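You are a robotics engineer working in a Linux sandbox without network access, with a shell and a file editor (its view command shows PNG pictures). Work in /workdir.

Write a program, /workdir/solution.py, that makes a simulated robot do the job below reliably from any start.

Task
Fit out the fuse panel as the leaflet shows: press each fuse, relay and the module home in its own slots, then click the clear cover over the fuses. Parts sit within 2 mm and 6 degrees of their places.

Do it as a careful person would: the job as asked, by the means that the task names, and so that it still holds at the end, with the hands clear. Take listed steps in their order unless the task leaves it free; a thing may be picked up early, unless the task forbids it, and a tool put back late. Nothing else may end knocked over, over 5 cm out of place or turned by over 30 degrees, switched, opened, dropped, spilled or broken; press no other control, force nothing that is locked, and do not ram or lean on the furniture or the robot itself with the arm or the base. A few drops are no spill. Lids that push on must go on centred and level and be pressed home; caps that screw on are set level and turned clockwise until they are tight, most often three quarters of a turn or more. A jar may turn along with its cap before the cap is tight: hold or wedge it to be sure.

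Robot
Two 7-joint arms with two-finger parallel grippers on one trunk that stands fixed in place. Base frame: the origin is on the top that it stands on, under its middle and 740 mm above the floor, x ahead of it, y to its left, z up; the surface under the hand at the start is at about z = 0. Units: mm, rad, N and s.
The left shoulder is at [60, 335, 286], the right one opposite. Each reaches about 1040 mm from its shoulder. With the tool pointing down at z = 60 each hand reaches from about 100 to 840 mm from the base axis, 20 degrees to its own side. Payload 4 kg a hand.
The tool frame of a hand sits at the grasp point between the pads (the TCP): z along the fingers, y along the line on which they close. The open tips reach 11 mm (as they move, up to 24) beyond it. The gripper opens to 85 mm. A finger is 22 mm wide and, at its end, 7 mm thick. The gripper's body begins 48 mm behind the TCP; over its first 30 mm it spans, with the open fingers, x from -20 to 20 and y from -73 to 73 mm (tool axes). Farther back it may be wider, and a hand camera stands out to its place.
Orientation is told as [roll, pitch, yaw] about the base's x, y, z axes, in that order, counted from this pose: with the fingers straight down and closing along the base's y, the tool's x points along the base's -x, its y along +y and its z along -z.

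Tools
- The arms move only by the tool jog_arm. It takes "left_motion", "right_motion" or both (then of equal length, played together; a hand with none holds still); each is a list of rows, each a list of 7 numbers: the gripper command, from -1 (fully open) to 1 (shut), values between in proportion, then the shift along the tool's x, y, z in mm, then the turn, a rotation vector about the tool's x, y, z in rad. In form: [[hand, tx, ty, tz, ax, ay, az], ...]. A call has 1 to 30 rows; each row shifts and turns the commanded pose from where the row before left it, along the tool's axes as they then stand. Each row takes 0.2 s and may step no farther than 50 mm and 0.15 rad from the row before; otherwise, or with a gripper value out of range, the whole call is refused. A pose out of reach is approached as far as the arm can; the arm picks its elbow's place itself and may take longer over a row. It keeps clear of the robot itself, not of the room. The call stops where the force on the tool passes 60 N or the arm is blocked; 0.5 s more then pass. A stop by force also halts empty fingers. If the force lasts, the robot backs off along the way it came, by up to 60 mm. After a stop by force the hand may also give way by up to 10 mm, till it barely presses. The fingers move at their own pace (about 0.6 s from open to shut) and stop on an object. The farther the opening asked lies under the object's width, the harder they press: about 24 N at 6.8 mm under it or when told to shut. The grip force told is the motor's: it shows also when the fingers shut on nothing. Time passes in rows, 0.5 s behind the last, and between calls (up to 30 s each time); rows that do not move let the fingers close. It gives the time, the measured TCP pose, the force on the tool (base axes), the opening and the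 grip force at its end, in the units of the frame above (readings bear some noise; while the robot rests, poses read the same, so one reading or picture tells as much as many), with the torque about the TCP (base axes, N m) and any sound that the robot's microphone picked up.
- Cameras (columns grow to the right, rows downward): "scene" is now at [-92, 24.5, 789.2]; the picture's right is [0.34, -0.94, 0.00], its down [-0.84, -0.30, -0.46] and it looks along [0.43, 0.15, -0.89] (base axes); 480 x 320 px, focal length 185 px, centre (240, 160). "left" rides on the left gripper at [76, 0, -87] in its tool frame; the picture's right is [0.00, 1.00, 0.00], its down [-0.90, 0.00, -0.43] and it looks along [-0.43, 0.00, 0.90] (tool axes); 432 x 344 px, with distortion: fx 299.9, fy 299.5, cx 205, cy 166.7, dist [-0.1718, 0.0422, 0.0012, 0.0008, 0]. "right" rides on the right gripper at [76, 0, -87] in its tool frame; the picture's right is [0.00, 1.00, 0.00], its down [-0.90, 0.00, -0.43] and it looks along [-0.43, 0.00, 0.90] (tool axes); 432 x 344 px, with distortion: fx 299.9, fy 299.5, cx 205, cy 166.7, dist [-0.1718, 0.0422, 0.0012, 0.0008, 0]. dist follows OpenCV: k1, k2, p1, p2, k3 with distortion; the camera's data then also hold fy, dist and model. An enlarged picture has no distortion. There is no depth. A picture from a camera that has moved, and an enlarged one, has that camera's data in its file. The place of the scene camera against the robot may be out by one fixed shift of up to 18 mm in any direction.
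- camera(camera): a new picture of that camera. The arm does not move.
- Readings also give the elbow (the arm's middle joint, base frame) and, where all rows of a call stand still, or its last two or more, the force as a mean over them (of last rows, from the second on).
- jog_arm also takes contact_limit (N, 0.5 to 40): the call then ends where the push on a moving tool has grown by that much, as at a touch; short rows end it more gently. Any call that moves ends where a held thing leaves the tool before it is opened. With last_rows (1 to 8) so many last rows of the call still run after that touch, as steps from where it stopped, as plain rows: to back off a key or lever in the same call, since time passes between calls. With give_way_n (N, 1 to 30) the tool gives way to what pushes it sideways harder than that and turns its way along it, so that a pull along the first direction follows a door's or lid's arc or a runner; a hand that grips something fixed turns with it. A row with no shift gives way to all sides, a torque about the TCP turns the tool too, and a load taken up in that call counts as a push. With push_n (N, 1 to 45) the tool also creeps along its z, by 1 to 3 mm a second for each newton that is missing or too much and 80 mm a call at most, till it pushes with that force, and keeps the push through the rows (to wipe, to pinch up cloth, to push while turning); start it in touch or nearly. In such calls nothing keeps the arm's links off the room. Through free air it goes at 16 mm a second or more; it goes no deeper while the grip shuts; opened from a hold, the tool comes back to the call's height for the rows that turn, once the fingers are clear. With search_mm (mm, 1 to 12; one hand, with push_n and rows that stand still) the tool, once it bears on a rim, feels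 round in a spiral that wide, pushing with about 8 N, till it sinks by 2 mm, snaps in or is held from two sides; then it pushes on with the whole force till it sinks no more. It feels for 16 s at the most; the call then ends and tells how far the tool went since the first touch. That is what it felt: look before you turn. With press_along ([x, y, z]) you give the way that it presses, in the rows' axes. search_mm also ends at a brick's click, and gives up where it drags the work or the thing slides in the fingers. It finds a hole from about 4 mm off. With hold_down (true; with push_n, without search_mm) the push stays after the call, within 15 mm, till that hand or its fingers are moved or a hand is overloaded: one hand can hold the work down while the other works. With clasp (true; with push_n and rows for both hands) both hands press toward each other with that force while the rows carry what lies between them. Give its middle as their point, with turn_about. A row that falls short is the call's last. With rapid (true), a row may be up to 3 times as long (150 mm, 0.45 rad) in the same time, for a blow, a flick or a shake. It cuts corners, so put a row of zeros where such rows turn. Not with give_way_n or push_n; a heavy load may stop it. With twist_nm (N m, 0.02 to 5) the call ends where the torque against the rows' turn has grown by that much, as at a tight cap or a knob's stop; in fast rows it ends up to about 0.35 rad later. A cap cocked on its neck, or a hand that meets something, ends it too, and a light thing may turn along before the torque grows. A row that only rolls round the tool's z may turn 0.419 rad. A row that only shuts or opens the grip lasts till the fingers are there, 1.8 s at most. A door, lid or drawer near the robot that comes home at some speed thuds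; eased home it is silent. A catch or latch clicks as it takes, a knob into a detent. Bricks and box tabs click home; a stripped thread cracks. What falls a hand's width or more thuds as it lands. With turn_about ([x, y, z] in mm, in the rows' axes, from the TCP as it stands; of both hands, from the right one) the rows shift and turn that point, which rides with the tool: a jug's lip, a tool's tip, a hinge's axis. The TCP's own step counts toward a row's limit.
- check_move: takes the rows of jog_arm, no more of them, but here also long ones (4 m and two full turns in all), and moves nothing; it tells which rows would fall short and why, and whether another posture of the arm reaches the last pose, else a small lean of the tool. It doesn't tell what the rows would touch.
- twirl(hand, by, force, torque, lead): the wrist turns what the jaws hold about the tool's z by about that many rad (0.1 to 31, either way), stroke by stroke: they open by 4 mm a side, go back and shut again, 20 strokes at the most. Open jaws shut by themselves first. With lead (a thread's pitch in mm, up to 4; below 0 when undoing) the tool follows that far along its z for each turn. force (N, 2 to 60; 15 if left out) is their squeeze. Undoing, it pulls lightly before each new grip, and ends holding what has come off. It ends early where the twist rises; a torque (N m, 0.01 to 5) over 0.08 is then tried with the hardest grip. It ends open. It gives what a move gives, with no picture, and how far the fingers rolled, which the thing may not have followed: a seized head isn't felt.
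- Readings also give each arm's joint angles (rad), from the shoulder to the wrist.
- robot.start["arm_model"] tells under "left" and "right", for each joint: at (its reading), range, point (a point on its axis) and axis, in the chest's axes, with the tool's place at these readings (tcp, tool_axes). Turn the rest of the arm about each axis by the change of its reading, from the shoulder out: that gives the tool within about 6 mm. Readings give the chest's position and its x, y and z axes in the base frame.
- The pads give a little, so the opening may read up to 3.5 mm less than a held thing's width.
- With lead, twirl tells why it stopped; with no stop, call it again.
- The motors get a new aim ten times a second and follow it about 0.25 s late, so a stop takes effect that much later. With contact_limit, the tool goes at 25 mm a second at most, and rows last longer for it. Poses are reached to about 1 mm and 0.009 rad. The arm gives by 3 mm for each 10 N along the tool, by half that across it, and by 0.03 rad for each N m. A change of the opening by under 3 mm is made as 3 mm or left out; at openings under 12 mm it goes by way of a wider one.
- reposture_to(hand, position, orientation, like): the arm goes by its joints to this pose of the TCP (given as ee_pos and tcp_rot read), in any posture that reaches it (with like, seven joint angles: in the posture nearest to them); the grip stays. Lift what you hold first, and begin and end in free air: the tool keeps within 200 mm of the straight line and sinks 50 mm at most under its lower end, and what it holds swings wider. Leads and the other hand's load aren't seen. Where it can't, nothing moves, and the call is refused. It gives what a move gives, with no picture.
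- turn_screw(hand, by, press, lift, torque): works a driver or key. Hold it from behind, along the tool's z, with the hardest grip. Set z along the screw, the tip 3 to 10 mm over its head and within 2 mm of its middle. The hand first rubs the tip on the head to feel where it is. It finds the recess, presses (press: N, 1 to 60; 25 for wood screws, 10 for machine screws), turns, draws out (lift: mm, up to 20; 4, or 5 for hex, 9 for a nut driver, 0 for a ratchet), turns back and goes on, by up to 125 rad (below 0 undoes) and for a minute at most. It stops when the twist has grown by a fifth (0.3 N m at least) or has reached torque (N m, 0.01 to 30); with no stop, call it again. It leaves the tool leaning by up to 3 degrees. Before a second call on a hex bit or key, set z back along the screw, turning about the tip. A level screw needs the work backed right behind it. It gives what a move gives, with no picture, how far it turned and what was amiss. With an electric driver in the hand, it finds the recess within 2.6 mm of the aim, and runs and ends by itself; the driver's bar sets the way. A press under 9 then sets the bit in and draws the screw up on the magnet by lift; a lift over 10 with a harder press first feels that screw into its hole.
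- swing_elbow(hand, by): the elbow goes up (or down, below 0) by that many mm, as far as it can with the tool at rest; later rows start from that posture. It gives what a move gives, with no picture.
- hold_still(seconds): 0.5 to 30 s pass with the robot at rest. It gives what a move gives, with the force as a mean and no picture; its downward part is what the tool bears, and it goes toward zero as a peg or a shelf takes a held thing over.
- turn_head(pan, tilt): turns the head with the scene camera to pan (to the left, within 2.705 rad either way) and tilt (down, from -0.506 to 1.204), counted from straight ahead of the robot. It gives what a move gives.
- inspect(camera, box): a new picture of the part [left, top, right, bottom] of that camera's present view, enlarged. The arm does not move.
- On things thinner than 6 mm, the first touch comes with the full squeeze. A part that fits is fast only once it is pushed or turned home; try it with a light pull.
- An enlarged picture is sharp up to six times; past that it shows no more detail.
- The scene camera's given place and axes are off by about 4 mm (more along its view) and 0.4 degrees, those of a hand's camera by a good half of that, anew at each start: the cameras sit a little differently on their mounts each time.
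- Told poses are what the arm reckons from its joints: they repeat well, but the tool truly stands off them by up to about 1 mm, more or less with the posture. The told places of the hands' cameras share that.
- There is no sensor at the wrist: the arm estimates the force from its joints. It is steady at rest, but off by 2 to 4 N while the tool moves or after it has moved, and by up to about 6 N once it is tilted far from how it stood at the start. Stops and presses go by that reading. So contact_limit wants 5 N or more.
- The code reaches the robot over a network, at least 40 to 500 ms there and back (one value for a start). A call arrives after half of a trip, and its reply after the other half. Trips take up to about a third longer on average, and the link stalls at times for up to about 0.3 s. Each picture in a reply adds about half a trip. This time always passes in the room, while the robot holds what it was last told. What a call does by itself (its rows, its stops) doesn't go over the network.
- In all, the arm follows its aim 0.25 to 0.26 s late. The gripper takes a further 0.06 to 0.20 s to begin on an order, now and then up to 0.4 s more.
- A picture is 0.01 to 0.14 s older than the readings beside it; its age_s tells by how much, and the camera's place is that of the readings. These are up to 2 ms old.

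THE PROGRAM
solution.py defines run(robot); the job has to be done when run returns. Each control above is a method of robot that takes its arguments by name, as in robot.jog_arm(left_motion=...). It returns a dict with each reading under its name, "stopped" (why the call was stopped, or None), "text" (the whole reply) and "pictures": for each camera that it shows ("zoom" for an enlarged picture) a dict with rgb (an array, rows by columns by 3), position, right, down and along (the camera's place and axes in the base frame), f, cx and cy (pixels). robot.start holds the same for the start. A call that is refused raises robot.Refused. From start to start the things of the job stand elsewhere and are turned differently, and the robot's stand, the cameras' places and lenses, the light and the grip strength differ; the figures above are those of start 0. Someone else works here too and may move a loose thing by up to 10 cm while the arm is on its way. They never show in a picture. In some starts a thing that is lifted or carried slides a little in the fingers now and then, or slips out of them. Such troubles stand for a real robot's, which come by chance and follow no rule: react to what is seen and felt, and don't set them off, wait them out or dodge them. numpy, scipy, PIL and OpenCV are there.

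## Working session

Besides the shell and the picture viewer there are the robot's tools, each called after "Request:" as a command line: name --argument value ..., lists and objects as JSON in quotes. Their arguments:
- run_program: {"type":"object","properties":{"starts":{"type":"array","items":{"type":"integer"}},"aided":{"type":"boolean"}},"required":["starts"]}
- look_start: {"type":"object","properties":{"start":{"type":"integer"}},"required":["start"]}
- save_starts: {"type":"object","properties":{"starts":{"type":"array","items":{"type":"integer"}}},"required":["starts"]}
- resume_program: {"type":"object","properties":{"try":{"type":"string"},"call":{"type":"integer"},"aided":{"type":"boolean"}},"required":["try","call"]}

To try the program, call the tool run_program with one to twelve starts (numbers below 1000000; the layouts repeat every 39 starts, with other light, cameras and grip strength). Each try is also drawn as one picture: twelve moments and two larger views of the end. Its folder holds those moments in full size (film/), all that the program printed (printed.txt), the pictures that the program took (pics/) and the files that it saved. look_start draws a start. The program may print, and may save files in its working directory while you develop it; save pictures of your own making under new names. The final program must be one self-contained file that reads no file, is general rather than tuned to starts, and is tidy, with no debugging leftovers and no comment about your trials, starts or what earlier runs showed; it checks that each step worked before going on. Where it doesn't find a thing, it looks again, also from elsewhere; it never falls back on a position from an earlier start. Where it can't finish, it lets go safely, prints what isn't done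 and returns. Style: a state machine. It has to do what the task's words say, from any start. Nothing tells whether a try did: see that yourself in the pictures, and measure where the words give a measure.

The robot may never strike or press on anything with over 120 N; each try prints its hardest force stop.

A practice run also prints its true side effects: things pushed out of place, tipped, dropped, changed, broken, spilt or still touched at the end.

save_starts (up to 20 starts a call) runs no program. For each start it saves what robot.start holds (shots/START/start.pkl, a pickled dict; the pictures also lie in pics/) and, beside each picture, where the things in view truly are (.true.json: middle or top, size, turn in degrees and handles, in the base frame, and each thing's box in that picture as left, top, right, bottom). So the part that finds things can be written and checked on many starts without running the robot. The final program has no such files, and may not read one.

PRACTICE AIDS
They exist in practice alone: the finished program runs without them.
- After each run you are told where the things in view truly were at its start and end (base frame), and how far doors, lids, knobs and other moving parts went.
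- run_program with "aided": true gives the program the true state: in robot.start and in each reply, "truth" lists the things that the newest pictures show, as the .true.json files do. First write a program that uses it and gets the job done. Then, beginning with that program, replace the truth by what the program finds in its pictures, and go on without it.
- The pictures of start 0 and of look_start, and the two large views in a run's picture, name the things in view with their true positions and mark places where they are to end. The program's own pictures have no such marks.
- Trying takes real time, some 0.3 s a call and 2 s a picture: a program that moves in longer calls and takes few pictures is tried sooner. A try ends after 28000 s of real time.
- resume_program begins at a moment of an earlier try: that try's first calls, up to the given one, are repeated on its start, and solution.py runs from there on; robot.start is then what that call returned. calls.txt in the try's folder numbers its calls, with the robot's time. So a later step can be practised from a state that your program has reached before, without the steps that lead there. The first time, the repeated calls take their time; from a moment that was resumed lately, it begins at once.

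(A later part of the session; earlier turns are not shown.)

```bash
cd /workdir; cat src/60_bench.py src/65_spot.py src/70_grasp.py
```

```text
# -------------------------------------------------------------------------------------------------------- the bench

LEVELS = (4.0, 14.0, PANEL_TOP, BLOCK_TOP)
MEETING_PLACE = np.array([130.0, 0.0, 95.0])


class Thing:
    """A part as it was last seen."""

    def __init__(self, kind, colour, where):
        self.kind, self.colour, self.pose = kind, colour, where

    @property
    def place(self):
        return apply(self.pose, self.kind.centre)

    def covers(self, place, eye):
        """Whether a place that is seen from the eye may be a spot on this part."""
        back = inverse(self.pose)
        return self.kind.shape.hides(apply(back, [place + 5 * unit(place - eye)]), apply(back, eye), 2)[0]


class Bench:
    """Where everything is known to be."""

    def __init__(self):
        self.panel = self.sheet = None
        self.loose, self.fitted = [], []

    def seat(self, step):
        return self.panel @ pose(step.seat)

    @property
    def things(self):
        return self.loose + [Thing(step.kind, step.colour, self.seat(step)) for step in self.fitted]

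    @property
    def tall_obstacles(self):
        found = [(STAND, np.eye(4)), (SURROUNDINGS, self.panel), (SHEET, self.sheet)]
        return [(shape, where) for shape, where in found if where is not None]

    def low_obstacles(self, place, *without):
        return [(FIXTURE, self.panel)] + [(thing.kind.shape, thing.pose) for thing in self.things
                                          if thing not in without and length(thing.place[:2] - place[:2]) < 130]

    def obstacles(self, place, *without):
        return self.tall_obstacles + self.low_obstacles(place, *without)

    def explains(self, place, colour, eye, doubting):
        """Whether a spot belongs to a known part. In doubt, a loose one counts only if its colour is the same."""
        return any(thing.covers(place, eye) and not (doubting and thing in self.loose and thing.colour != colour)
                   for thing in self.things)

    def floor(self, points):
        """The height of the highest surface under each point, give or take a few mm."""
        local = apply(inverse(self.panel), points)
        heights = np.zeros(len(points))
        for level in LEVELS:
            inside = FIXTURE.clearance(local * (1, 1, 0) + (level - 0.01) * Z) < 0
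            heights[inside & (points[:, 2] > level - 3)] = level
        return heights

    def footing(self, view, place, rise):
        """The point of support of a thing that the view shows at a place, with its middle `rise` above that point."""
        for level in (*LEVELS[::-1], 0.0):
            middle = view.on_level(view.project(place), level + rise)
            if self.floor(middle[None])[0] >= level:
                return middle - rise * Z

    def settled(self, kind, where, eye):
        """A fitted pose slid along the line of sight till it rests on what lies under it."""
        corners = apply(where, kind.shape.corners)
        gap = (corners[:, 2] - self.floor(corners)).min()
        sight = apply(where, kind.centre) - eye
        return pose(-sight * gap / sight[2]) @ where if abs(gap) < 4 + length(sight) / 100 else where

    def free_places(self, hands):
        """Places on the bare bench that the hands reach well, the roomiest first."""
        places = apply(self.panel, list(itertools.product(range(-150, 190, 20), range(-340, 341, 20), [8.0])))
        room = np.full(len(places), 55.0)
        for shape, where in self.tall_obstacles[1:] + [(FIXTURE, self.panel)] + [
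                (thing.kind.shape, thing.pose) for thing in self.loose]:
            room = np.minimum(room, shape.clearance(apply(inverse(where), places)))
        stretch = np.max([np.abs(length(places[:, :2] - hand.shoulder[:2]) - 470) for hand in hands], 0)
        merits = (room - 0.03 * length(places - apply(self.panel, MEETING_PLACE)) - np.maximum(stretch - 170, 0)
                  - np.maximum(170 - length(places), 0))
        return places[np.argsort(-merits)] * (1, 1, 0)

    def ways_out(self, thing):
        """The level shifts by which a part can be dragged without running into anything, the roomiest end first."""
        low, corners = self.low_obstacles(thing.place, thing), apply(thing.pose, thing.kind.shape.corners) + 1.5 * Z
        ring = np.array([(thing.kind.radius + gap) * toward(angle) for gap in (0, 8, 16, 24)
                         for angle in np.arange(12) * PI / 6])
        tall, found = self.tall_obstacles[1:] + [(STAND, shift(z=-200))], []

        def room(points, obstacles):
            return np.min([shape.clearance(apply(inverse(where), points)) for shape, where in obstacles], 0)

        for heading in np.arange(16) * PI / 8:
            for distance in range(5, 81, 5):
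                way = distance * toward(heading)
                if room(corners + way, low + tall).min() < min(0, room(corners, low + tall).min()) - 0.3:
                    break
                end = (thing.place + way)[None]
                crowding = (room(end * (1, 1, 0) + ring + (self.floor(end)[0] + 2) * Z, low + tall) < 0).mean()
                found.append((100 * crowding - 0.3 * min(room(end, tall)[0], 100) + 0.05 * distance, way))
        return [way for _, way in sorted(found, key=lambda entry: entry[0]) if length(way) > 14]


# ------------------------------------------------------------------------------------------------- spotting the parts

HUES = {"red": 355, "orange": 30, "yellow": 52, "green": 135, "blue": 218, "purple": 268}
CELLS = np.array(list(itertools.product((np.arange(10) + 0.5) / 10 - 0.5, repeat=3)))
LAST = [0, 0, 0]

# For each size of spot: how far round it the bench is bare, the contrast that it usually has, and what it may be.
SPOT_SIZES = ((18, 0.35, (FUSE,)), (32, 0.27, (RELAY, FLASHER)), (60, 0.19, (MODULE, COVER)))


def top_view(view, middle, radius, step, height):
    """A picture's tones as seen from straight above, the points that they belong to, and which of these show."""
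    offsets = np.arange(-radius, radius + 1, step)
    points = np.stack([*np.meshgrid(offsets, offsets), np.zeros((len(offsets),) * 2)], -1) + (*middle[:2], height)
    tones = cv2.remap(view.blurred(1.2), view.project(points).astype(np.float32), None, cv2.INTER_LINEAR)
    coarse = points[::3, ::3]
    shown = view.shows(coarse.reshape(-1, 3)).reshape(coarse.shape[:2])
    return tones, points, shown.repeat(3, 0).repeat(3, 1)[:len(offsets), :len(offsets)]


def peaks(scores, least, apart_by):
    """The cells that beat all others near them, the best first."""
    best = cv2.dilate(scores.astype(np.float32), np.ones((2 * apart_by + 1,) * 2))
    cells = np.argwhere((scores.astype(np.float32) >= best) & (scores > least))
    return sorted(map(tuple, cells), key=lambda cell: -scores[cell])


def spots(view, middle, radius, size, least):
    """Places whose colour differs from all that lies about `size` mm round them, the plainest first."""
    cells = 8
    tones, points, shown = top_view(view, middle, radius + size, size / cells, min(20, size - 12))
    tones = cv2.GaussianBlur(tones * np.float32((0.3, 1, 1)), (0, 0), 1.2)
    contrasts = []
    for angle in np.arange(12) * PI / 6:
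        roll = np.round(cells * toward(angle)[:2]).astype(int)
        contrast = length(tones - np.roll(tones, roll, (0, 1)))
        contrasts.append(np.where(np.roll(shown, roll, (0, 1)), contrast, np.inf))
    contrasts = np.sort(contrasts, 0)
    scores = np.where(shown & np.isfinite(contrasts[8]), (contrasts[0] + contrasts[1]) / 2, 0)
    scores, points = scores[cells:-cells, cells:-cells], points[cells:-cells, cells:-cells]
    return [points[cell] for cell in peaks(scores, least, 5)]


def panel_places(view):
    """Places where a grey slab of the panel's size lies on the yellowish bench, the likeliest first."""
    step = 6
    tones, points, shown = top_view(view, (300, 0), 720, step, PANEL_TOP)
    greyness = np.where(shown, tones[..., 2], 0).astype(np.float32)
    sides = [np.roll(cv2.blur(greyness, box), roll, (0, 1))
             for box, roll in (((5, 30), (0, 14)), ((5, 30), (0, -14)), ((20, 5), (23, 0)), ((20, 5), (-23, 0)))]
    scores = cv2.blur(greyness, (19, 31)) - np.sort(sides, 0)[1:].mean(0)
    return [points[cell] * (1, 1, 0) for cell in peaks(scores * (np.abs(points[..., 0] - 300) < 200), 0.05, 10)]


def colour_at(view, points):
    """The name of the colour that the view shows at these points."""
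    pixels = view.project(points[view.shows(points)]).round().astype(int)
    colours = view.rgb[pixels[:, 1], pixels[:, 0]].astype(float)
    if not len(colours):
        return None
    brightness = colours.max(1)
    colours = colours[brightness <= max(240, np.percentile(brightness, 20))]
    hue, saturation, value = cv2.cvtColor(np.median(colours, 0).astype(np.float32)[None, None], cv2.COLOR_RGB2HSV)[0, 0]
    LAST[:] = hue, saturation, value
    name = min(HUES, key=lambda name: abs(wrap(np.radians(hue - HUES[name]))))
    return name if saturation > (0.42 if name == "orange" else 0.3) and value > 35 else "grey"


def colour_of(view, kind, where):
    return colour_at(view, apply(where, kind.centre + 0.7 * CELLS * kind.size))


def standing_out(view, kind, where):
    """By how much a part's body differs more from nearly all that lies round it than it does in itself."""
    points = apply(where, kind.centre + CELLS * kind.size)
    pixels = view.project(points[view.shows(points)])
    if len(pixels) < 0.15 * len(points):
        return 0.0
    outside = cv2.fillConvexPoly(np.ones(view.rgb.shape[:2], np.uint8), cv2.convexHull(pixels.astype(np.int32)), 0)
    distances = cv2.distanceTransform(outside, cv2.DIST_L2, 3) * view.pixel_size(points).mean() / np.sqrt(kind.radius)
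    tones = view.blurred(1.2) * (0.3, 1, 1)
    contrasts = length(tones - np.median(tones[distances == 0], 0))
    return np.percentile(contrasts[(distances > 0.5) & (distances < 1)], 15) - np.median(contrasts[distances == 0])


def resting_poses(kind, place, odd):
    """The poses in which a part usually rests at a place, or the odd ones: tilted, on end or sunk in a hole."""
    lying = [turn(Y, PI / 2) @ turn(Z, roll) for roll in kind.rolls[::1 + 2 * (kind is FLASHER)]]
    attitudes = [np.eye(4)] if kind is COVER else lying
    if odd:
        tilt = 0.55 if kind is FUSE else 0.3
        attitudes = [turn(axis, tilt) @ attitude for attitude in attitudes[:2] for axis in (X, Y, -X, -Y)]
        attitudes += [turn(X, PI), turn(X, PI / 2), lying[0] if kind is COVER else np.eye(4)]
    rises = [-apply(attitude, kind.shape.corners - kind.centre)[:, 2].min() for attitude in attitudes]
    sunk = [(np.eye(4), rises[-1] - 12)] if odd and kind is not COVER and place[2] > 10 else []
    return [pose(place + Z * rise) @ turn(Z, heading) @ attitude @ pose(-kind.centre)
            for attitude, rise in [*zip(attitudes, rises), *sunk] for heading in np.arange(24) * PI / 12]


def recognise(kind, view, place, odd):
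    """The best fit of a kind of part that rests near a place."""
    tilt = 0.25 if odd else 0.06
    return search(kind.shape, [view], resting_poses(kind, place, odd), 4 + kind.radius / 2,
                  (9, 9, 3, tilt, tilt, 1))[0]


def rolled(kind, where):
    """The poses that a part's body can't tell from the given one."""
    return [where @ turn(Z, roll) for roll in kind.rolls]


# -------------------------------------------------------------------------------------------------- choosing a grasp

PLUG, OFFER, FETCH, DRAG = "plug", "offer", "fetch", "drag"
TIP_TRIM, LEAST_CLEARANCE = 2.0, 1.2
MOST_LEAN = 0.85
PLUG_LEANS = (0, 0.25, -0.25, 0.4, -0.4)


class Grasp:
    """A way to take a part: to plug it in as it is held, to offer it to the other hand, or only to fetch it."""

    def __init__(self, purpose, tool, width, handle, back, cost):
        self.purpose, self.tool, self.width, self.cost = purpose, tool, width, cost
        self.handle, self.back, self.opening = handle, back, 0.0

    @property
    def share(self):
        """How much of the piece that is gripped lies between the pads."""
        inside = apply(inverse(self.tool), self.handle)
        return ((np.abs(inside[:, 0]) < PAD_HALF - 0.3) & (inside[:, 2] < tip_depth(self.width) - 1)).mean()

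    def fit_in(self, thing, obstacles):
        """Draws the hand back and narrows it till it touches nothing else; tells whether a hold is left."""
        if self.purpose == DRAG:
            return clearance(whole_hand_shape(0), self.tool, obstacles) >= LEAST_CLEARANCE
        while self.share >= 0.22:
            room = clearance(whole_hand_shape(round(self.width), TIP_TRIM), self.tool, obstacles)
            for play in (12, 7, 4.5) if room >= LEAST_CLEARANCE else ():
                room = clearance(whole_hand_shape(round(self.width + play), TIP_TRIM), self.tool,
                                 obstacles + [(thing.kind.shape, thing.pose)])
                if room >= LEAST_CLEARANCE:
                    self.opening = self.width + play
                    return True
            self.tool = pose(self.back * np.clip(LEAST_CLEARANCE + 0.05 - room, 0.3, 2)) @ self.tool
        return False


def grasps_of(thing):
    """All the ways to take a part, whatever stands round it."""
    kind, where = thing.kind, thing.pose
    upright = where[2, 2] > 0.8
    if kind is FLASHER and abs(where[2, 2]) < 0.7:
        where = where @ turn(Z, heading_of(where[2, :2]))
    size = RIB_SIZE if kind is COVER and upright else kind.size
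    centre = Z * (kind.height - size[2] / 2)
    axes, found = where[:3, :3].T, []
    for closing, facing in itertools.product(range(3), (1, -1)):
        down = max({0, 1, 2} - {closing}, key=lambda index: abs(axes[index, 2]))
        side = 3 - closing - down
        contacts = kind.reach * (closing == 2)
        width = size[closing] + contacts
        if abs(axes[closing, 2]) > 0.5 or width > 70:
            continue
        square = frame(apply(where, centre - Z * contacts / 2), facing * axes[side],
                       -np.sign(axes[down, 2]) * axes[down])
        depth, handle = min(size[down] / 2 + 1.5, 9), apply(where, centre + CELLS * size)
        if kind is FLASHER and side == 2:
            handle = apply(square, CELLS * (kind.height, kind.size[0], 4) + 2.5 * Z)
        ways = [(FETCH, along * size[side], depth, lean, 5 + 2 * abs(along) + 6 * (contacts > 0) + width / 50)
                for along in ((0, 0.5, -0.5, 0.9, -0.9) if kind is FUSE else (0, 0.3, -0.3))
                for lean in (0, 0.3, -0.3, 0.6, -0.55, 0.78)]
        any_side = kind in (RELAY, FLASHER)
        if upright and (closing == 0 or any_side):
            ways += [(PLUG, 0, kind.plug_cover - size[2] / 2 + 3 * abs(lean), lean, 0) for lean in PLUG_LEANS]
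        if side == 2 and facing == -1 and kind is not COVER and (closing == 1 or any_side):
            along = kind.height / 2 - kind.pick_cover + PAD_HALF
            ways += [(OFFER, along, depth, lean, 1) for lean in ((0,) if kind is FUSE else (0, 0.2, -0.2))]
        for purpose, along, depth, lean, cost in ways:
            tool = square @ shift(along, 0, depth) @ fingertip(width, lean)
            if tool[2, 2] < -0.7:
                awry = laying_down(kind, inverse(tool) @ where)[1] if purpose == FETCH else 0
                cost += 3 * abs(lean) + 2 * (lean < -0.5 or lean > 0.7) + 5 * awry
                found.append(Grasp(purpose, tool, width, handle, -square[:3, 2], cost))
    return found + drags_of(thing)


def drags_of(thing):
    """The ways to set the shut fingertips on a part, to drag it out of a tight place."""
    body = apply(thing.pose, thing.kind.centre + CELLS * thing.kind.size / 0.9)
    found = []
    for heading, lean, along in itertools.product(np.arange(12) * PI / 6, (0, 0.3, 0.6, 0.85, -0.5), (0, 1, -1)):
        place = thing.place + along * (3.5 if lean else 9) * toward(heading)
        place[2] = body[length(body[:, :2] - place[:2]) < (6 if lean else 11), 2].max(initial=thing.place[2])
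        tool = pointing_down(place, heading) @ fingertip(0, lean, 50)
        found.append(Grasp(DRAG, tool, 0, body, Z, 9 + abs(lean) + abs(along)))
    return found


def laying_down(kind, held):
    """The turn of the tool, from pointing down, that brings a held part nearest to its usual resting pose, and the
    angle that is still missing then. The tool can't lean as far toward its camera as away from it."""
    ups = [Z] if kind is COVER else [X, -X] + [Y, -Y] * (kind is RELAY)
    if kind is FLASHER:
        ups = [side * unit((held[2, :3] + 1e-3 * held[0, :3]) * (1, 1, 0)) for side in (1, -1)]
    options = []
    for up in ups @ held[:3, :3].T:
        angle, axis = np.arccos(np.clip(-up[2], -1, 1)), unit(np.cross(up, -Z) + 1e-6 * Y)
        lean = min(angle, MOST_LEAN + 0.3 * min(axis[1], 0))
        options.append((axis * lean, angle - lean))
    return min(options, key=lambda option: option[1] + 0.1 * length(option[0]))


def pinched(kind, held):
    """The nearest pose in which a part sits square and centred between the pads."""
    across = held[1, :3]
    square = np.where(np.abs(across) == np.abs(across).max(), across, 0)
    if kind is FLASHER and not square[2]:
        square = across * (1, 1, 0)
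    middle = apply(held, kind.shape.middle)
    return pose(middle * (1, 0, 1)) @ turn(np.cross(held[:3, :3] @ unit(square), Y), 1) @ pose(-middle) @ held


def plug_grip(kind, part, cover, closing, lean):
    """The tool's pose with the fingers over the top `cover` mm of a part, closing as near along `closing` as the
    part's sides allow."""
    sides = {RELAY: (X, Y, -X, -Y), FLASHER: (closing @ part[:3, :3] * (1, 1, 0),)}.get(kind, (X, -X))
    side = max((part[:3, :3] @ unit(side) for side in sides), key=lambda side: side @ closing)
    square = frame(apply(part, Z * (kind.height - cover)), np.cross(side, -part[:3, 2]), -part[:3, 2])
    return square @ fingertip(kind.size[0], lean)
```

```bash
cd /workdir; cat src/80_job.py
```

```text
# ------------------------------------------------------------------------------------------------ the state machine

MOST_ROUNDS = 24
HIGH = 320
QUICK, THOROUGH, LENIENT = range(3)
TILES = sorted(itertools.product((-185, 0, 175), (-300, -100, 100, 300)), key=lambda tile: abs(tile[1] - 40))


class Job:
    """Each state is a method that returns the next state. A state that finds its step gone wrong raises Setback."""

    def __init__(self, robot):
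        self.robot, self.readings = robot, dict(robot.start)
        self.left, self.right = self.hands = [Hand(robot, self.readings, name) for name in ("left", "right")]
        self.bench = Bench()
        self.rounds = collections.Counter()
        self.setbacks_in_a_row = 0
        self.failed_grasps, self.false_finds = [], []
        self.step = self.thing = self.grasp = self.last_seen = None
        self.holder = self.held = self.own_fit = None
        self.plug_tries = 0

    def run(self):
        state = self.prepare
        while state:
            log("--", state.__name__)
            try:
                state = state()
            except (Setback, self.robot.Refused) as setback:
                print(f"{self.step.name if self.step else 'setting up'}: {setback}")
                log("SETBACK", self.step and self.step.name, state.__name__, setback)
                self.setbacks_in_a_row += 1
                state = self.recover if self.setbacks_in_a_row < 8 else self.finish

    @property
    def kind(self):
        return self.step.kind

    @property
    def seat(self):
        return self.bench.seat(self.step)

    def other(self, hand):
        return self.right if hand is self.left else self.left

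    # ------------------------------------------------------------------------------------------------ getting about

    def way(self, hand, goal, *onward):
        """A clear route to a goal, if the arm can go it and on through the further poses."""
        bench, shape = self.bench, whole_hand_shape(round(hand.asked_opening, -1))
        laden = hand is self.holder and hand.is_holding

        def room(tool):
            return clearance(shape, tool, bench.tall_obstacles)

        def passes_over(tool):
            low = bench.low_obstacles(tool[:3, 3]) + [(STAND, shift(z=20))]
            return min(clearance(shape, tool, low), clearance(self.kind.shape, tool @ self.held, low)) > 14

        if all(hand.spans(tool) for tool in (goal, *onward)):
            needed = min(20, room(hand.pose), room(goal)) - 2
            for height in (75, 95, 115) * laden + (145, 215) * (bench.sheet is not None) + (HIGH,):
                route = hand.route(goal, height)
                tools = subdivided(route[:-1], 30)
                if all(room(tool) > needed and (height > 120 or passes_over(tool)) for tool in tools):
                    if hand.reaches([*route, *onward]):
                        return route
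                    log("unreached", height, vec(goal))
        return None

    def send(self, hand, goal):
        route = self.way(hand, goal)
        if not route:
            self.park(hand)
            route = self.way(hand, goal)
        if not route:
            raise Setback(f"the {hand.name} hand has no way to where it is needed")
        hand.travel(route)

    def park(self, hand):
        if not hand.is_at(hand.rest):
            hand.travel(self.way(hand, hand.rest) or hand.route(hand.rest, HIGH))
            hand.untwist()

    def look_over(self, place, radius, turned=0.0):
        """Takes the handiest hand above a place and looks at it; None if no hand gets there."""
        options, obstacles = [], self.bench.tall_obstacles
        ground = place + rectangle(140, 140, 3)
        for hand, standoff, roll in itertools.product(self.hands, (50, -10, 120), np.arange(-3, 5) * PI / 4):
            heading = heading_of(place - hand.shoulder) + roll
            tool = pointing_down(place + standoff * toward(heading) + 200 * Z, heading)
            hidden = STAND.hides(ground, apply(tool, hand.mount[:3, 3])).sum()
            cost = (0.3 * abs(roll - turned) + 0.02 * abs(standoff - 50) + 0.5 * hidden
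                    + apart(hand.pose, tool)[0] / 400)
            if hand.spans(tool, 10):
                options.append((cost, hand, tool))
        for _, hand, tool in sorted(options, key=lambda option: option[0]):
            if clearance(whole_hand_shape(85), tool, obstacles) > 25:
                self.park(self.other(hand))
                hand.asked_opening = 85
                route = self.way(hand, tool)
                if route:
                    hand.travel(route)
                    return hand, hand.look(place, radius, obstacles)
        return None, None

    # ------------------------------------------------------------------------------------------------------ finding

    def prepare(self):
        for hand in self.hands:
            for heading in (0, 1.2, -1.2):
                hand.travel(hand.route(hand.rest @ turn(Z, heading), HIGH))
                if hand.calibrate():
                    break
            else:
                raise Setback(f"the {hand.name} camera does not make out its fingers")
            self.park(hand)
            log(hand.name, vec(inverse(CAMERA_MOUNT) @ hand.mount))
        return self.find_panel

    def scene_view(self, place=None, radius=None):
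        picture = self.robot.camera(camera="scene")["pictures"]["scene"]
        view = View(picture, told_camera(picture))
        if place is not None:
            picture = enlarged(self.robot, "scene", view.project(place), radius / view.pixel_size(place))
        return View(picture, told_camera(picture))

    def find_panel(self):
        """Finds the panel and its leaflet with the head's camera, and measures the panel with a hand's."""
        bench, spread = self.bench, (30, 30, 3, 0.005, 0.005, 0.1)
        for pan in (None, 0.0, 0.6, -0.6):
            if pan is not None:
                self.robot.turn_head(pan=pan, tilt=1.1)
            for place in panel_places(self.scene_view())[:3]:
                view = self.scene_view(place, 170)
                panel = search(PANEL, [view], [pose(place) @ turn(Z, angle) for angle in (0, 0.1, -0.1)], 45, spread)[0]
                note("scene panel", panel, view, PANEL)
                if panel.score < 0.35:
                    continue
                view = self.scene_view(apply(panel.pose, (340, 0, 130)), 380)
                guesses = [panel.pose @ shift(245, y) @ turn(Z, angle) for y in (-90, 0, 90) for angle in (0, 0.1, -0.1)]
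                sheet = search(SHEET, [view], guesses, 70, spread)[0]
                note("sheet", sheet, view, SHEET)
                bench.panel, bench.sheet = panel.pose, sheet.pose
                _, view = self.look_over(panel.pose[:3, 3] * (1, 1, 0), 135)
                guess = pose(panel.pose[:3, 3] * (1, 1, 0)) @ turn(Z, heading_of(panel.pose[:3, 0]))
                close = search(PANEL, [view] if view else [], [guess], 30, (20, 20, 1, 0.003, 0.003, 0.05))[0]
                note("panel", close, view, PANEL)
                if close.score > 0.5 and sheet.score > 0.35:
                    bench.panel, bench.sheet = close.pose, pose((close.pose - panel.pose)[:3, 3]) @ sheet.pose
                    return self.survey
                for hand in self.hands:
                    self.park(hand)
                bench.panel = bench.sheet = None
        raise Setback("the panel and its leaflet are not to be seen")

    def missing(self, kind):
        """The colours of the parts of a kind that are still to be found."""
        wanted = collections.Counter(step.colour for step in LEAFLET if step.kind is kind)
        return wanted - collections.Counter(thing.colour for thing in self.bench.things if thing.kind is kind)

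    def sweep(self, tile, care=QUICK, turned=0.0):
        """Looks over one tile of the bench and adds the parts that it shows to the known ones."""
        bench, thorough = self.bench, care > QUICK
        hand, view = self.look_over(tile, 150, turned)
        for size, contrast, kinds in SPOT_SIZES if hand else ():
            looks = 0
            for place in spots(view, tile, 140, size, contrast / (1 + 1.5 * thorough)):
                colour = colour_at(view, place + CELLS * size / 3)
                likely = [kind for kind in kinds if self.missing(kind)
                          and (thorough or kind is FUSE or colour in self.missing(kind))]
                outside = SURROUNDINGS.clearance(apply(inverse(bench.panel), [place]))[0] < -2
                if likely and looks < 12 and not outside and not bench.explains(place, colour, view.eye, thorough):
                    looks += 1
                    self.identify(hand, place, likely, care)

    def identify(self, hand, place, kinds, care):
        """Takes a close look at a spot, and notes the part that it turns out to be."""
        bench = self.bench
        doubted = [thing for thing in bench.loose if thing.covers(place, apply(hand.pose, hand.mount[:3, 3]))]
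        view = hand.look(place, max(kind.radius for kind in kinds) * 1.3 + 8, bench.obstacles(place, *doubted))
        best = None
        for odd in (False, True)[:1 + (care > QUICK or FUSE in kinds)]:
            for kind in kinds:
                fit = recognise(kind, view, bench.footing(view, place, kind.size[0] / 2), odd)
                if not best or fit.merit > best[1].merit + 0.05 * odd:
                    best = kind, fit
            if best[1].score > 0.72:
                break
        kind, fit = best
        thing = Thing(kind, colour_of(view, kind, fit.pose), bench.settled(kind, fit.pose, view.eye))
        plain = standing_out(view, kind, fit.pose)
        sure = fit.merit + min(plain, 0.5) > 1.25 or kind is not FUSE and fit.key_score > 0.5
        like_fixture = kind is FUSE and thing.colour in ("red", "orange")
        likely = plain > 0.1 and (care == LENIENT or not like_fixture)
        misses = sum(false.kind is kind and length(false.place - thing.place) < 6 for false in self.false_finds)
        good = (fit.score > 0.55 and (sure and (misses < 2 or care == LENIENT) or likely and not misses)
                and any(step.kind is kind and step.colour == thing.colour for step in LEAFLET)
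                and not bench.explains(thing.place, thing.colour, view.eye, sure))
        note(f"{'FOUND' if good else 'no'} {NAMES[kind]} {thing.colour} {np.round(LAST, 2)} p={plain:.2f} {thing.place.round()}", fit, view, kind.shape)
        if good:
            bench.loose = [known for known in bench.loose
                           if known.kind is not kind or length(known.place - thing.place) > kind.radius / 2] + [thing]

    def survey(self):
        for tile in TILES:
            if any(self.missing(step.kind) for step in LEAFLET):
                self.sweep(apply(self.bench.panel, (*tile, 0)))
        return self.choose

    def wanted(self):
        """The known loose parts that suit the present step."""
        return [thing for thing in self.bench.loose if (thing.kind, thing.colour) == (self.kind, self.step.colour)]

    def seek(self):
        """Looks for the present step's part, from where it was last seen outward, and then more closely."""
        tiles = [apply(self.bench.panel, (*tile, 0)) for tile in TILES]
        if self.last_seen is not None:
            tiles = sorted([self.last_seen * (1, 1, 0), *tiles], key=lambda tile: length(tile - self.last_seen))
        near = [(tile, care, 0) for care in (QUICK, THOROUGH) for tile in tiles[:2] if self.last_seen is not None]
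        passes = ((QUICK, 0), (THOROUGH, PI / 2), (LENIENT, -PI / 2))
        for tile, care, turned in near + [(tile, care, turned) for care, turned in passes for tile in tiles]:
            self.sweep(tile, care, turned + self.rounds[self.step] // (MOST_ROUNDS // 2) * PI / 4)
            if self.wanted():
                return self.approach
        self.rounds[self.step] += MOST_ROUNDS // 2
        raise Setback("the part is nowhere to be seen")

    def choose(self):
        """Takes up the first open step of the leaflet; the cover goes on only over a full set of fuses."""
        open_steps = [step for step in LEAFLET if step not in self.bench.fitted]
        fuses_in = all(step.kind is not FUSE for step in open_steps)
        steps = [step for step in open_steps if self.rounds[step] < MOST_ROUNDS and (fuses_in or step.kind is not COVER)]
        if not steps:
            return self.finish
        if steps[0] is not self.step:
            self.step, self.last_seen, self.failed_grasps = steps[0], None, []
        log("=====", self.step.name)
        self.rounds[self.step] += 1
        self.thing = self.holder = None
        self.plug_tries = self.setbacks_in_a_row = 0
        return self.approach if self.wanted() else self.seek
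```

```bash
cd /workdir; cat src/85_pick.py src/90_plug.py
```

```text
    # ------------------------------------------------------------------------------------------------------ picking

    def seatings(self, hand, held):
        """The part's poses in its seat that the hand reaches while holding it so, the handiest first."""
        seats = [self.seat @ flip for flip in self.kind.flips]
        seats = [seat for seat in seats
                 if all(hand.spans(shift(z=height) @ seat @ inverse(held), 4) for height in (0, self.kind.reach + 45))]
        return sorted(seats, key=lambda seat: abs(hand.bearings(seat @ inverse(held))[3]))

    def can_plug(self, hand):
        grips = [plug_grip(self.kind, np.eye(4), self.kind.plug_cover, X, lean) for lean in PLUG_LEANS]
        return any(self.seatings(hand, inverse(grip)) for grip in grips)

    def plug_lean(self, taker, held):
        """The least lean of the taker's grip with which it reaches the seat, for a part that the giver holds so."""
        for lean in PLUG_LEANS:
            grip = plug_grip(self.kind, held, self.kind.plug_cover, -taker.side * Z, lean)
            seats = self.seatings(taker, inverse(grip) @ held)
            if seats and (not lean or abs(taker.bearings(seats[0] @ inverse(held) @ grip)[3]) < 2.4):
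                return lean
        return None

    def effort(self, hand, grasp, thing):
        """What it takes a hand to carry a grasp through to its purpose; None if it can't."""
        held = inverse(grasp.tool) @ thing.pose
        if not hand.spans(grasp.tool) or grasp.purpose == PLUG and not self.seatings(hand, held):
            return None
        lean = self.plug_lean(self.other(hand), held) if grasp.purpose == OFFER else 0
        return None if lean is None else grasp.cost + hand.strain(grasp.tool) ** 2 + 4 * abs(lean)

    def approach(self):
        """Chooses a grasp and goes to just above it."""
        options = [(self.effort(hand, grasp, thing), hand, grasp, thing) for thing in self.wanted()
                   for grasp in grasps_of(thing) for hand in self.hands]
        options = [option for option in options if option[0] is not None]
        for _, hand, grasp, thing in sorted(options, key=lambda option: option[0]):
            if not grasp.fit_in(thing, self.bench.obstacles(thing.place, thing)):
                continue
            if any(np.dot(apart(grasp.tool, tool), (1, 20)) < 5 for tool in self.failed_grasps):
                continue
            self.park(self.other(hand))
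            hand.asked_opening = min(85, max(grasp.opening + 14, 40))
            route = self.way(hand, grasp.tool @ shift(z=-70), grasp.tool)
            if route:
                self.thing, self.grasp, self.holder, self.last_seen = thing, grasp, hand, thing.place
                log("grasp", hand.name, grasp.purpose, grasp.cost, grasp.width, grasp.opening, grasp.share)
                hand.travel(route)
                return self.pick
        self.thing = self.wanted()[0]
        self.last_seen, self.failed_grasps = self.thing.place, []
        raise Setback("there is no way to take the part")

    def look_closely(self, hand, thing):
        """Measures a loose part anew; tells whether it lies about as it was thought to."""
        kind, before = thing.kind, thing.pose
        view = hand.look(apply(before, kind.shape.middle), kind.radius + 10, self.bench.obstacles(thing.place, thing))
        tilt = 0.04 if np.abs(before[2, :3]).max() > 0.99 else 0.2
        fit = search(kind.shape, [view], rolled(kind, before), 7, (3, 3, 2, tilt, tilt, 0.1))[0]
        if fit.score < 0.7:
            footing = self.bench.footing(view, thing.place, kind.size[0] / 2)
            fit = max([fit] + [recognise(kind, view, footing, odd) for odd in (False, True)], key=lambda fit: fit.merit)
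        note("above", fit, view, kind.shape, before)
        if fit.score < 0.45:
            self.false_finds.append(thing)
            raise Setback("the part is no longer there")
        thing.pose = self.bench.settled(kind, fit.pose, view.eye)
        colour = colour_of(view, kind, fit.pose)
        if kind is FUSE and colour in HUES and fit.score > 0.7:
            thing.colour = colour
        return (thing.colour == self.step.colour and apart(thing.pose, before, kind.centre)[0] < 9
                and thing.pose[:3, 2] @ before[:3, 2] > 0.95)

    def pick(self):
        thing, hand, planned = self.thing, self.holder, self.grasp
        if hand.move(planned.tool @ shift(z=-28 - thing.kind.radius / 3), pace=5, contact_limit=8):
            self.failed_grasps.append(planned.tool)
            raise Setback("the hand met something")
        as_thought = self.look_closely(hand, thing)
        alike = [grasp for grasp in grasps_of(thing) if (grasp.purpose, grasp.width) == (planned.purpose, planned.width)]
        grasp = min(alike, key=lambda grasp: np.dot(apart(grasp.tool, planned.tool), (1, 40)), default=None)
        if not as_thought or not grasp or not grasp.fit_in(thing, self.bench.obstacles(thing.place, thing)):
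            hand.move(hand.pose @ shift(z=-30))
            return self.choose
        self.failed_grasps.append(grasp.tool)
        hand.grip(grasp.opening)
        hand.move(grasp.tool @ shift(z=-28))
        hand.move(grasp.tool @ shift(z=-6), pace=4, contact_limit=8)
        if grasp.purpose == DRAG:
            self.grasp = grasp
            return self.drag
        if apart(hand.pose, grasp.tool)[0] < 8:
            hand.move(grasp.tool, pace=2, contact_limit=8)
        if apart(hand.pose, grasp.tool)[0] > 2.5:
            raise Setback("the fingers met something")
        hand.grip(0)
        log("width", hand.opening, hand.force, self.readings[hand.name + "_finger_force"], vec(inverse(grasp.tool) @ hand.pose)[:3], hand.joints)
        if not max(grasp.width - 3.5, 2.5) < hand.opening < grasp.width + 2:
            self.false_finds += [thing] * (hand.opening < 2.5)
            hand.grip(grasp.opening)
            raise Setback("the fingers did not shut on the part")
        self.held = pinched(thing.kind, inverse(hand.pose) @ thing.pose)
        self.bench.loose.remove(thing)
        self.thing, self.failed_grasps = None, self.failed_grasps[:-1]
        if hand.move(shift(z=15) @ hand.pose, shift(z=15) @ hand.pose @ shift(z=-35), pace=10) or not hand.is_holding:
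            raise Setback("the part did not come up with the hand")
        return {PLUG: self.show, OFFER: self.hand_over, FETCH: self.put_down}[grasp.purpose]

    def drag(self):
        """Presses lightly on the part with the fingertips and draws it into the open."""
        thing, hand, tool = self.thing, self.holder, self.grasp.tool
        obstacles = self.bench.obstacles(thing.place, thing)
        for way in self.bench.ways_out(thing):
            tools = subdivided([tool, pose(way) @ tool], 5)
            if hand.spans(tools[-1]) and all(clearance(whole_hand_shape(0), on, obstacles) > 0.8 for on in tools):
                log("drag", way)
                hand.move(shift(z=-4) @ tool, pace=2, contact_limit=5)
                hand.jog([np.zeros(6)] * 3 + rows_through(subdivided([tool, tools[-1]], 3)), push_n=6,
                         press_along=[float(value) for value in -tool[2, :3]])
                hand.move(shift(z=45) @ hand.pose, pace=10)
                self.bench.loose.remove(thing)
                self.last_seen = thing.place + way
                return self.choose
        raise Setback("there is no room to drag the part")

    def put_down(self):
        """Lays the held part on a free piece of bench, where it can be taken in a better way."""
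        hand, kind = self.holder, self.kind
        self.park(self.other(hand))
        fit = self.fit_in_hand([self.own_view()], self.held)
        self.held = fit.pose if fit.score > 0.5 else self.held
        lean, _ = laying_down(kind, self.held)
        outline = np.vstack([apply(self.held, kind.shape.corners), hand.shape.corners])
        keeps_on = self.can_plug(hand if kind is COVER else self.other(hand))
        places = self.bench.free_places([hand] if keeps_on else self.hands)
        for share, place, roll in itertools.product((1, 0.6, 0), places[:40:4], (0, 1, -1, 2, -2, 3)):
            tool = pointing_down((0, 0, 0), heading_of(place - hand.shoulder) + roll) @ turn(lean, share)
            middle = apply(tool @ self.held, kind.centre)
            tool = pose(place - (*middle[:2], apply(tool, outline)[:, 2].min())) @ tool
            room = clearance(whole_hand_shape(round(hand.opening + 10)), shift(z=8) @ tool, self.bench.obstacles(place))
            route = room > 3 and self.way(hand, shift(z=40) @ tool, tool)
            if route:
                hand.travel(route)
                hand.move(shift(z=8) @ tool, pace=5, contact_limit=8)
                hand.move(shift(z=-1) @ tool, pace=2, contact_limit=5)
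                hand.grip(min(85, hand.opening + 12))
                hand.move(hand.pose @ shift(z=-45), pace=10)
                self.last_seen = place
                return self.choose
        raise Setback("there is no free place for the part")

    # ------------------------------------------------------------------------------------------------- handing over

    def own_view(self):
        return self.holder.look_in_hand(apply(self.held, self.kind.shape.middle), self.kind.radius + 8)

    def fit_in_hand(self, views, guess):
        """The held part's pose in the tool's frame, also where it has slid or turned between the fingers."""
        kind, spread = self.kind, (3, 0.1, 3, 0.003, 0.2, 0.003)
        guess = pinched(kind, guess)
        fit = refine(kind.shape, views, guess, spread, 1.5)
        if fit.score < 0.7:
            middle = apply(guess, kind.shape.middle)
            sight = unit(middle - views[0].eye)
            guesses = [pinched(kind, pose(middle + sight * depth) @ turn(Y, angle) @ pose(-middle) @ guess)
                       for angle in np.arange(-4, 5) * 0.13 for depth in (-4, 0, 4)]
            fits = search(kind.shape, views, guesses, 10, (3, 0.5, 3, 0.003, 0.2, 0.003), sight, keep=4)
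            fit = max(fit, refine(kind.shape, views, pinched(kind, fits[0].pose), spread, 1.0),
                      key=lambda fit: fit.merit)
        return fit

    def measure_held(self, views):
        """Takes the held part's pose, and the turn that its contacts show, from views in the holder's frame."""
        kind, fit = self.kind, self.fit_in_hand(views, self.held)
        if len(kind.rolls) > 1:
            fits = [refine(kind.shape, views, guess, (1, 0.1, 1, 0.003, 0.03, 0.003), 1.5) for guess in rolled(kind, fit.pose)]
            log("rolls", np.array([f.key_score for f in fits]))
            fit = max(fits, key=lambda fit: fit.merit)
        colour = colour_of(views[0], kind, fit.pose)
        note(f"held {self.holder.name} {colour} {np.round(LAST, 2)}", fit, views[0], kind.shape, self.held)
        if fit.score < 0.4:
            raise Setback("the part can't be made out in the fingers")
        self.held = fit.pose

    def watch_held(self, giver, taker):
        """Measures the held part with both cameras, once each has seen where the other hand's pads really are.
        Returns the taker's pose in the giver's frame."""
        kind, lens = self.kind, inverse(giver.mount)
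        middle = apply(self.holder.pose @ self.held, kind.shape.middle)
        tips = apply(taker.pose, Z * (tip_depth(taker.opening) - 8))
        from_giver = giver.look_in_hand(apply(inverse(giver.pose), (middle + tips) / 2),
                                        kind.radius + 8 + length(middle - tips) / 3)
        from_taker = taker.look_in_hand(apply(inverse(taker.pose), middle), kind.radius + 10)
        between = inverse(giver.pose) @ taker.pose
        part = [(kind.shape, lens @ (between if self.holder is taker else np.eye(4)) @ self.held)]
        view = from_giver.moved(lens, part)
        fit = refine(taker.looks, [view], lens @ between, (1.5, 1.5, 0.02, 0.001, 0.001, 0.002), 2.5)
        note("taker pads", fit, view, pad_shape(taker.opening), lens @ between)
        between = giver.mount @ fit.pose if fit.score > 0.4 else between
        if self.holder is giver:
            view = from_taker.moved(lens @ between, part)
            fit = refine(giver.looks, [view], lens, (0.2, 0.2, 1.5, 0.001, 0.001, 0.002), 2.0)
            note("giver pads", fit, view, pad_shape(giver.opening), lens)
            between = inverse(fit.pose) @ lens @ between if fit.score > 0.35 else between
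        into = np.eye(4) if self.holder is giver else inverse(between)
        self.measure_held([from_giver.moved(into, [(taker.looks, into @ between)]),
                           from_taker.moved(into @ between, [(giver.looks, into)])])
        if self.holder is taker:
            self.own_fit = refine(kind.shape, [from_taker], self.held, (1, 0.1, 1, 0.003, 0.02, 0.003), 1.5)
            note(f"own ref c={self.own_fit.cross_score:.2f}", self.own_fit, from_taker, kind.shape, self.held)
        return between

    def offering_pose(self, giver):
        """The hands meet at a right angle, both leaning back a little, which keeps their wrists well bent."""
        place = apply(self.bench.panel, MEETING_PLACE + 14 * giver.side * Y)
        return pose(place) @ turn(Y, 0.4) @ frame((0, 0, 0), (0, giver.side, -1), (0, -giver.side, -1))

    def hand_over(self):
        giver, kind = self.holder, self.kind
        taker = self.other(giver)
        closing, lean = giver.side * Z, self.plug_lean(taker, self.held) or 0
        askew = heading_of(plug_grip(kind, self.held, kind.plug_cover, closing, lean)[:3, 2])
        self.send(giver, self.offering_pose(giver) @ turn(Z, -askew))
        self.measure_held([self.own_view()])
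        if abs(self.held[2, 2]) > 0.5:
            raise Setback("the part has turned in the fingers")
        most_cover = kind.plug_cover + 4 * abs(lean)
        grip = giver.pose @ plug_grip(kind, self.held, most_cover, closing, lean)
        taker.asked_opening = kind.size[0] + 20
        self.send(taker, grip @ shift(z=-90))
        taker.move(grip @ shift(z=-most_cover - 7), pace=20)
        log("meet", lean, giver.joints, taker.joints)
        between = self.watch_held(giver, taker)
        for cover in np.arange(most_cover, 0.75 * most_cover, -0.2):
            grip = plug_grip(kind, self.held, cover, closing, lean)
            if clearance(hand_shape(round(kind.size[0])), grip, [(giver.shape, np.eye(4))]) > 1.2:
                break
        else:
            raise Setback("too little of the part stands out of the fingers")
        taker.asked_opening = kind.size[0] + 12
        stopped = taker.move(taker.pose @ inverse(between) @ grip, pace=4, contact_limit=8)
        taker.grip(0)
        log("taken", cover, stopped, taker.opening, taker.force, giver.force)
        if not taker.is_holding or not kind.size[0] - 3.5 < taker.opening < kind.size[0] + 2.5:
            raise Setback("the other hand did not shut on the part")
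        giver.grip(giver.opening + 14)
        self.holder, self.held = taker, inverse(grip) @ self.held
        giver.asked_opening = min(85, giver.asked_opening + 20)
        giver.move(giver.pose @ shift(z=-32), pace=12)
        return self.measure

    def show(self):
        """Brings a part that is held by its top before the other hand's camera."""
        hand, kind = self.holder, self.kind
        watcher = self.other(hand)
        post = self.offering_pose(watcher)
        tips = post @ frame((kind.plug_cover - kind.height - 5, 0, 20), watcher.side * Y, X)
        self.send(hand, tips @ shift(z=-tip_depth(hand.opening)))
        watcher.asked_opening = 85
        self.send(watcher, post @ shift(z=-90))
        watcher.move(post @ shift(z=-25 - kind.size[0] / 2), pace=20)
        return self.measure

    def measure(self):
        watcher = self.other(self.holder)
        if not self.holder.is_holding:
            raise Setback("the part has left the fingers")
        self.watch_held(watcher, self.holder)
        watcher.move(watcher.pose @ shift(z=-60))
        self.park(watcher)
        return self.plug

    # ----------------------------------------------------------------------------------------------------- plugging

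    def refit_panel(self, hand):
        standing = [(thing.kind.shape, thing.pose) for thing in self.bench.things]
        view = hand.look(self.seat[:3, 3], 45 + 25 * (self.kind is COVER),
                         [*standing, (self.kind.shape, hand.pose @ self.held)])
        level = pose(self.bench.panel[:3, 3] * (1, 1, 0)) @ turn(Z, heading_of(self.bench.panel[:3, 0]))
        fit = max((refine(PANEL, [view], shift(x, y) @ self.bench.panel, (2, 2, 0.3, 0.002, 0.002, 0.005), 2.0, level)
                   for x, y in itertools.product((0, -2, 2), repeat=2)), key=lambda fit: fit.merit)
        note("panel", fit, view, PANEL, self.bench.panel)
        if fit.score < 0.45:
            raise Setback("the panel is not where it was")
        self.bench.panel = fit.pose

    def has_slid(self):
        """Whether the part's edges have left the places where they were when it was measured."""
        view = self.own_view()
        fit = Fit(self.kind.shape, [view], self.own_fit.pose)
        note(f"own c={fit.cross_score:.2f}/{self.own_fit.cross_score:.2f}", fit, view, self.kind.shape, self.own_fit.pose)
        return fit.cross_score < 0.55 * self.own_fit.cross_score

    def plug(self):
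        """Lines the part up over its seat and pushes it in."""
        hand, kind = self.holder, self.kind
        clear = kind.reach or BLOCK_TOP - PANEL_TOP + FUSE.height
        seats = self.seatings(hand, self.held)
        if not seats:
            raise Setback("the hand does not reach the seat with the part held so")
        flip = inverse(self.seat) @ seats[0]

        def tool_at(height):
            return self.seat @ shift(z=height) @ flip @ inverse(self.held)

        self.plug_tries += 1
        self.send(hand, tool_at(clear + 25))
        for gap in (9, 2.5):
            if self.plug_tries < 3 and self.has_slid():
                hand.move(tool_at(clear + 25))
                return self.show
            self.refit_panel(hand)
            if hand.move(tool_at(clear + gap), pace=5, contact_limit=8):
                raise Setback("something is in the way over the seat")
        grip_depth = apply(inverse(self.held), hand.shape.corners)[:, 2].min()
        if grip_depth > kind.height - 2.5 or self.held[2, 2] > -0.8 or clearance(
                hand.shape, tool_at(1), self.bench.low_obstacles(self.seat[:3, 3])) < 0:
            raise Setback("the part sits badly in the fingers")
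        hand.picture(apply(self.held, kind.centre), kind.radius)
        log("off", vec(inverse(flip) @ inverse(self.seat) @ hand.pose @ self.held), kind.height - grip_depth, hand.joints)
        hand.heard = []
        hand.press(tool_at(0), kind.stall, (17, 21, 25))
        if not hand.snapped and not self.stands_in_seat():
            hand.move(shift(z=clear + 10) @ hand.pose, pace=5)
            if self.plug_tries > 3 or not hand.is_holding:
                raise Setback("the part does not go into its slots")
            return self.show
        hand.grip(max(13, hand.opening + 5))
        hand.move(hand.pose @ shift(z=-kind.height - 6), pace=8)
        return self.press_home

    def stands_in_seat(self):
        """Whether the held part has gone so far into its slots that it will stay there by itself."""
        hand, kind = self.holder, self.kind
        view = self.own_view().moved(inverse(self.seat) @ hand.pose, [(PANEL, pose(-np.array(self.step.seat)))])
        now = inverse(self.seat) @ hand.pose @ self.held
        heading = turn(Z, round(heading_of(now[:3, 0]) / PI) * PI)
        fits = [refine(kind.shape, [view], shift(z=height) @ heading, (0.3, 0.3, 2, 0.02, 0.02, 0.01), 1.5)
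                for height in np.arange(0, 13, 2.0)]
        fit = max(fits, key=lambda fit: fit.score)
        note("stands", fit, view, kind.shape)
        return fit.score > 0.5 and fit.pose[2, 3] < (3.0 if kind is FUSE else kind.stall + 2)

    def press_home(self):
        """Presses on the part's top with shut fingers and feels whether it is all the way down."""
        hand, kind = self.holder, self.kind
        self.last_seen = self.seat[:3, 3]
        top = pointing_down(apply(self.seat, Z * (kind.height - 0.8)), heading_of(hand.pose[:3, 0]))
        top = top @ fingertip(0, np.arcsin(hand.pose[2, 0]), 50)
        hand.move(shift(z=kind.stall + 6) @ top)
        hand.grip(0)
        hand.move(shift(z=-4) @ top, pace=2, contact_limit=5)
        height = hand.pose[2, 3] - top[2, 3]
        log("touch", height, hand.heard)
        if height > -2.5:
            hand.press(top, max(height, 0), (25, 32, 40))
            height = hand.pose[2, 3] - top[2, 3]
        hand.move(shift(z=30) @ top)
        log("pressed", height, hand.heard)
        if abs(height) > (2.5 if hand.snapped else 1.0):
            raise Setback("the part is not home")
        self.bench.fitted.append(self.step)
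        return self.choose

    # ------------------------------------------------------------------------------------------- when things go wrong

    def recover(self):
        """Frees the hands; lays a held part down, and has a part that was lost or missed looked for anew."""
        if self.bench.panel is None or self.step is None:
            return self.survey if self.bench.panel is not None else self.prepare
        keeper = self.holder if self.holder and self.thing is None and self.holder.is_holding else None
        if self.holder and not keeper and self.thing is None and self.holder.asked_opening == 0:
            self.last_seen = self.holder.pose[:3, 3]
        for hand in self.hands:
            if hand is not keeper and not hand.is_at(hand.rest):
                hand.grip(max(hand.asked_opening, hand.opening + 6))
                hand.move(hand.pose @ shift(z=-45), pace=10)
        if self.thing in self.bench.loose:
            self.bench.loose.remove(self.thing)
        self.thing, self.holder = None, keeper
        if keeper and self.setbacks_in_a_row < 5:
            keeper.move(shift(z=25) @ keeper.pose, pace=10)
            return self.put_down
        if keeper:
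            keeper.set_down()
            self.last_seen = keeper.pose[:3, 3]
        return self.choose

    def finish(self):
        """Lets go, takes the hands away and tells what is left undone."""
        for hand in self.hands:
            try:
                if hand.is_holding:
                    hand.set_down()
                self.park(hand)
            except (Setback, self.robot.Refused) as setback:
                print(f"the {hand.name} hand could not be parked: {setback}")
        undone = [step.name for step in LEAFLET if step not in self.bench.fitted]
        print("Not done: " + ", ".join(undone) if undone else "The fuse panel is fitted out.")
        log("END", undone, self.readings["time_s"], [(t["name"], t["centre"][2]) for t in self.robot.truth.values() if "cover" in t["name"]])


def run(robot):
    Job(robot).run()


NAMES = {FUSE: "fuse", RELAY: "relay", FLASHER: "flasher", MODULE: "module", COVER: "cover"}
```

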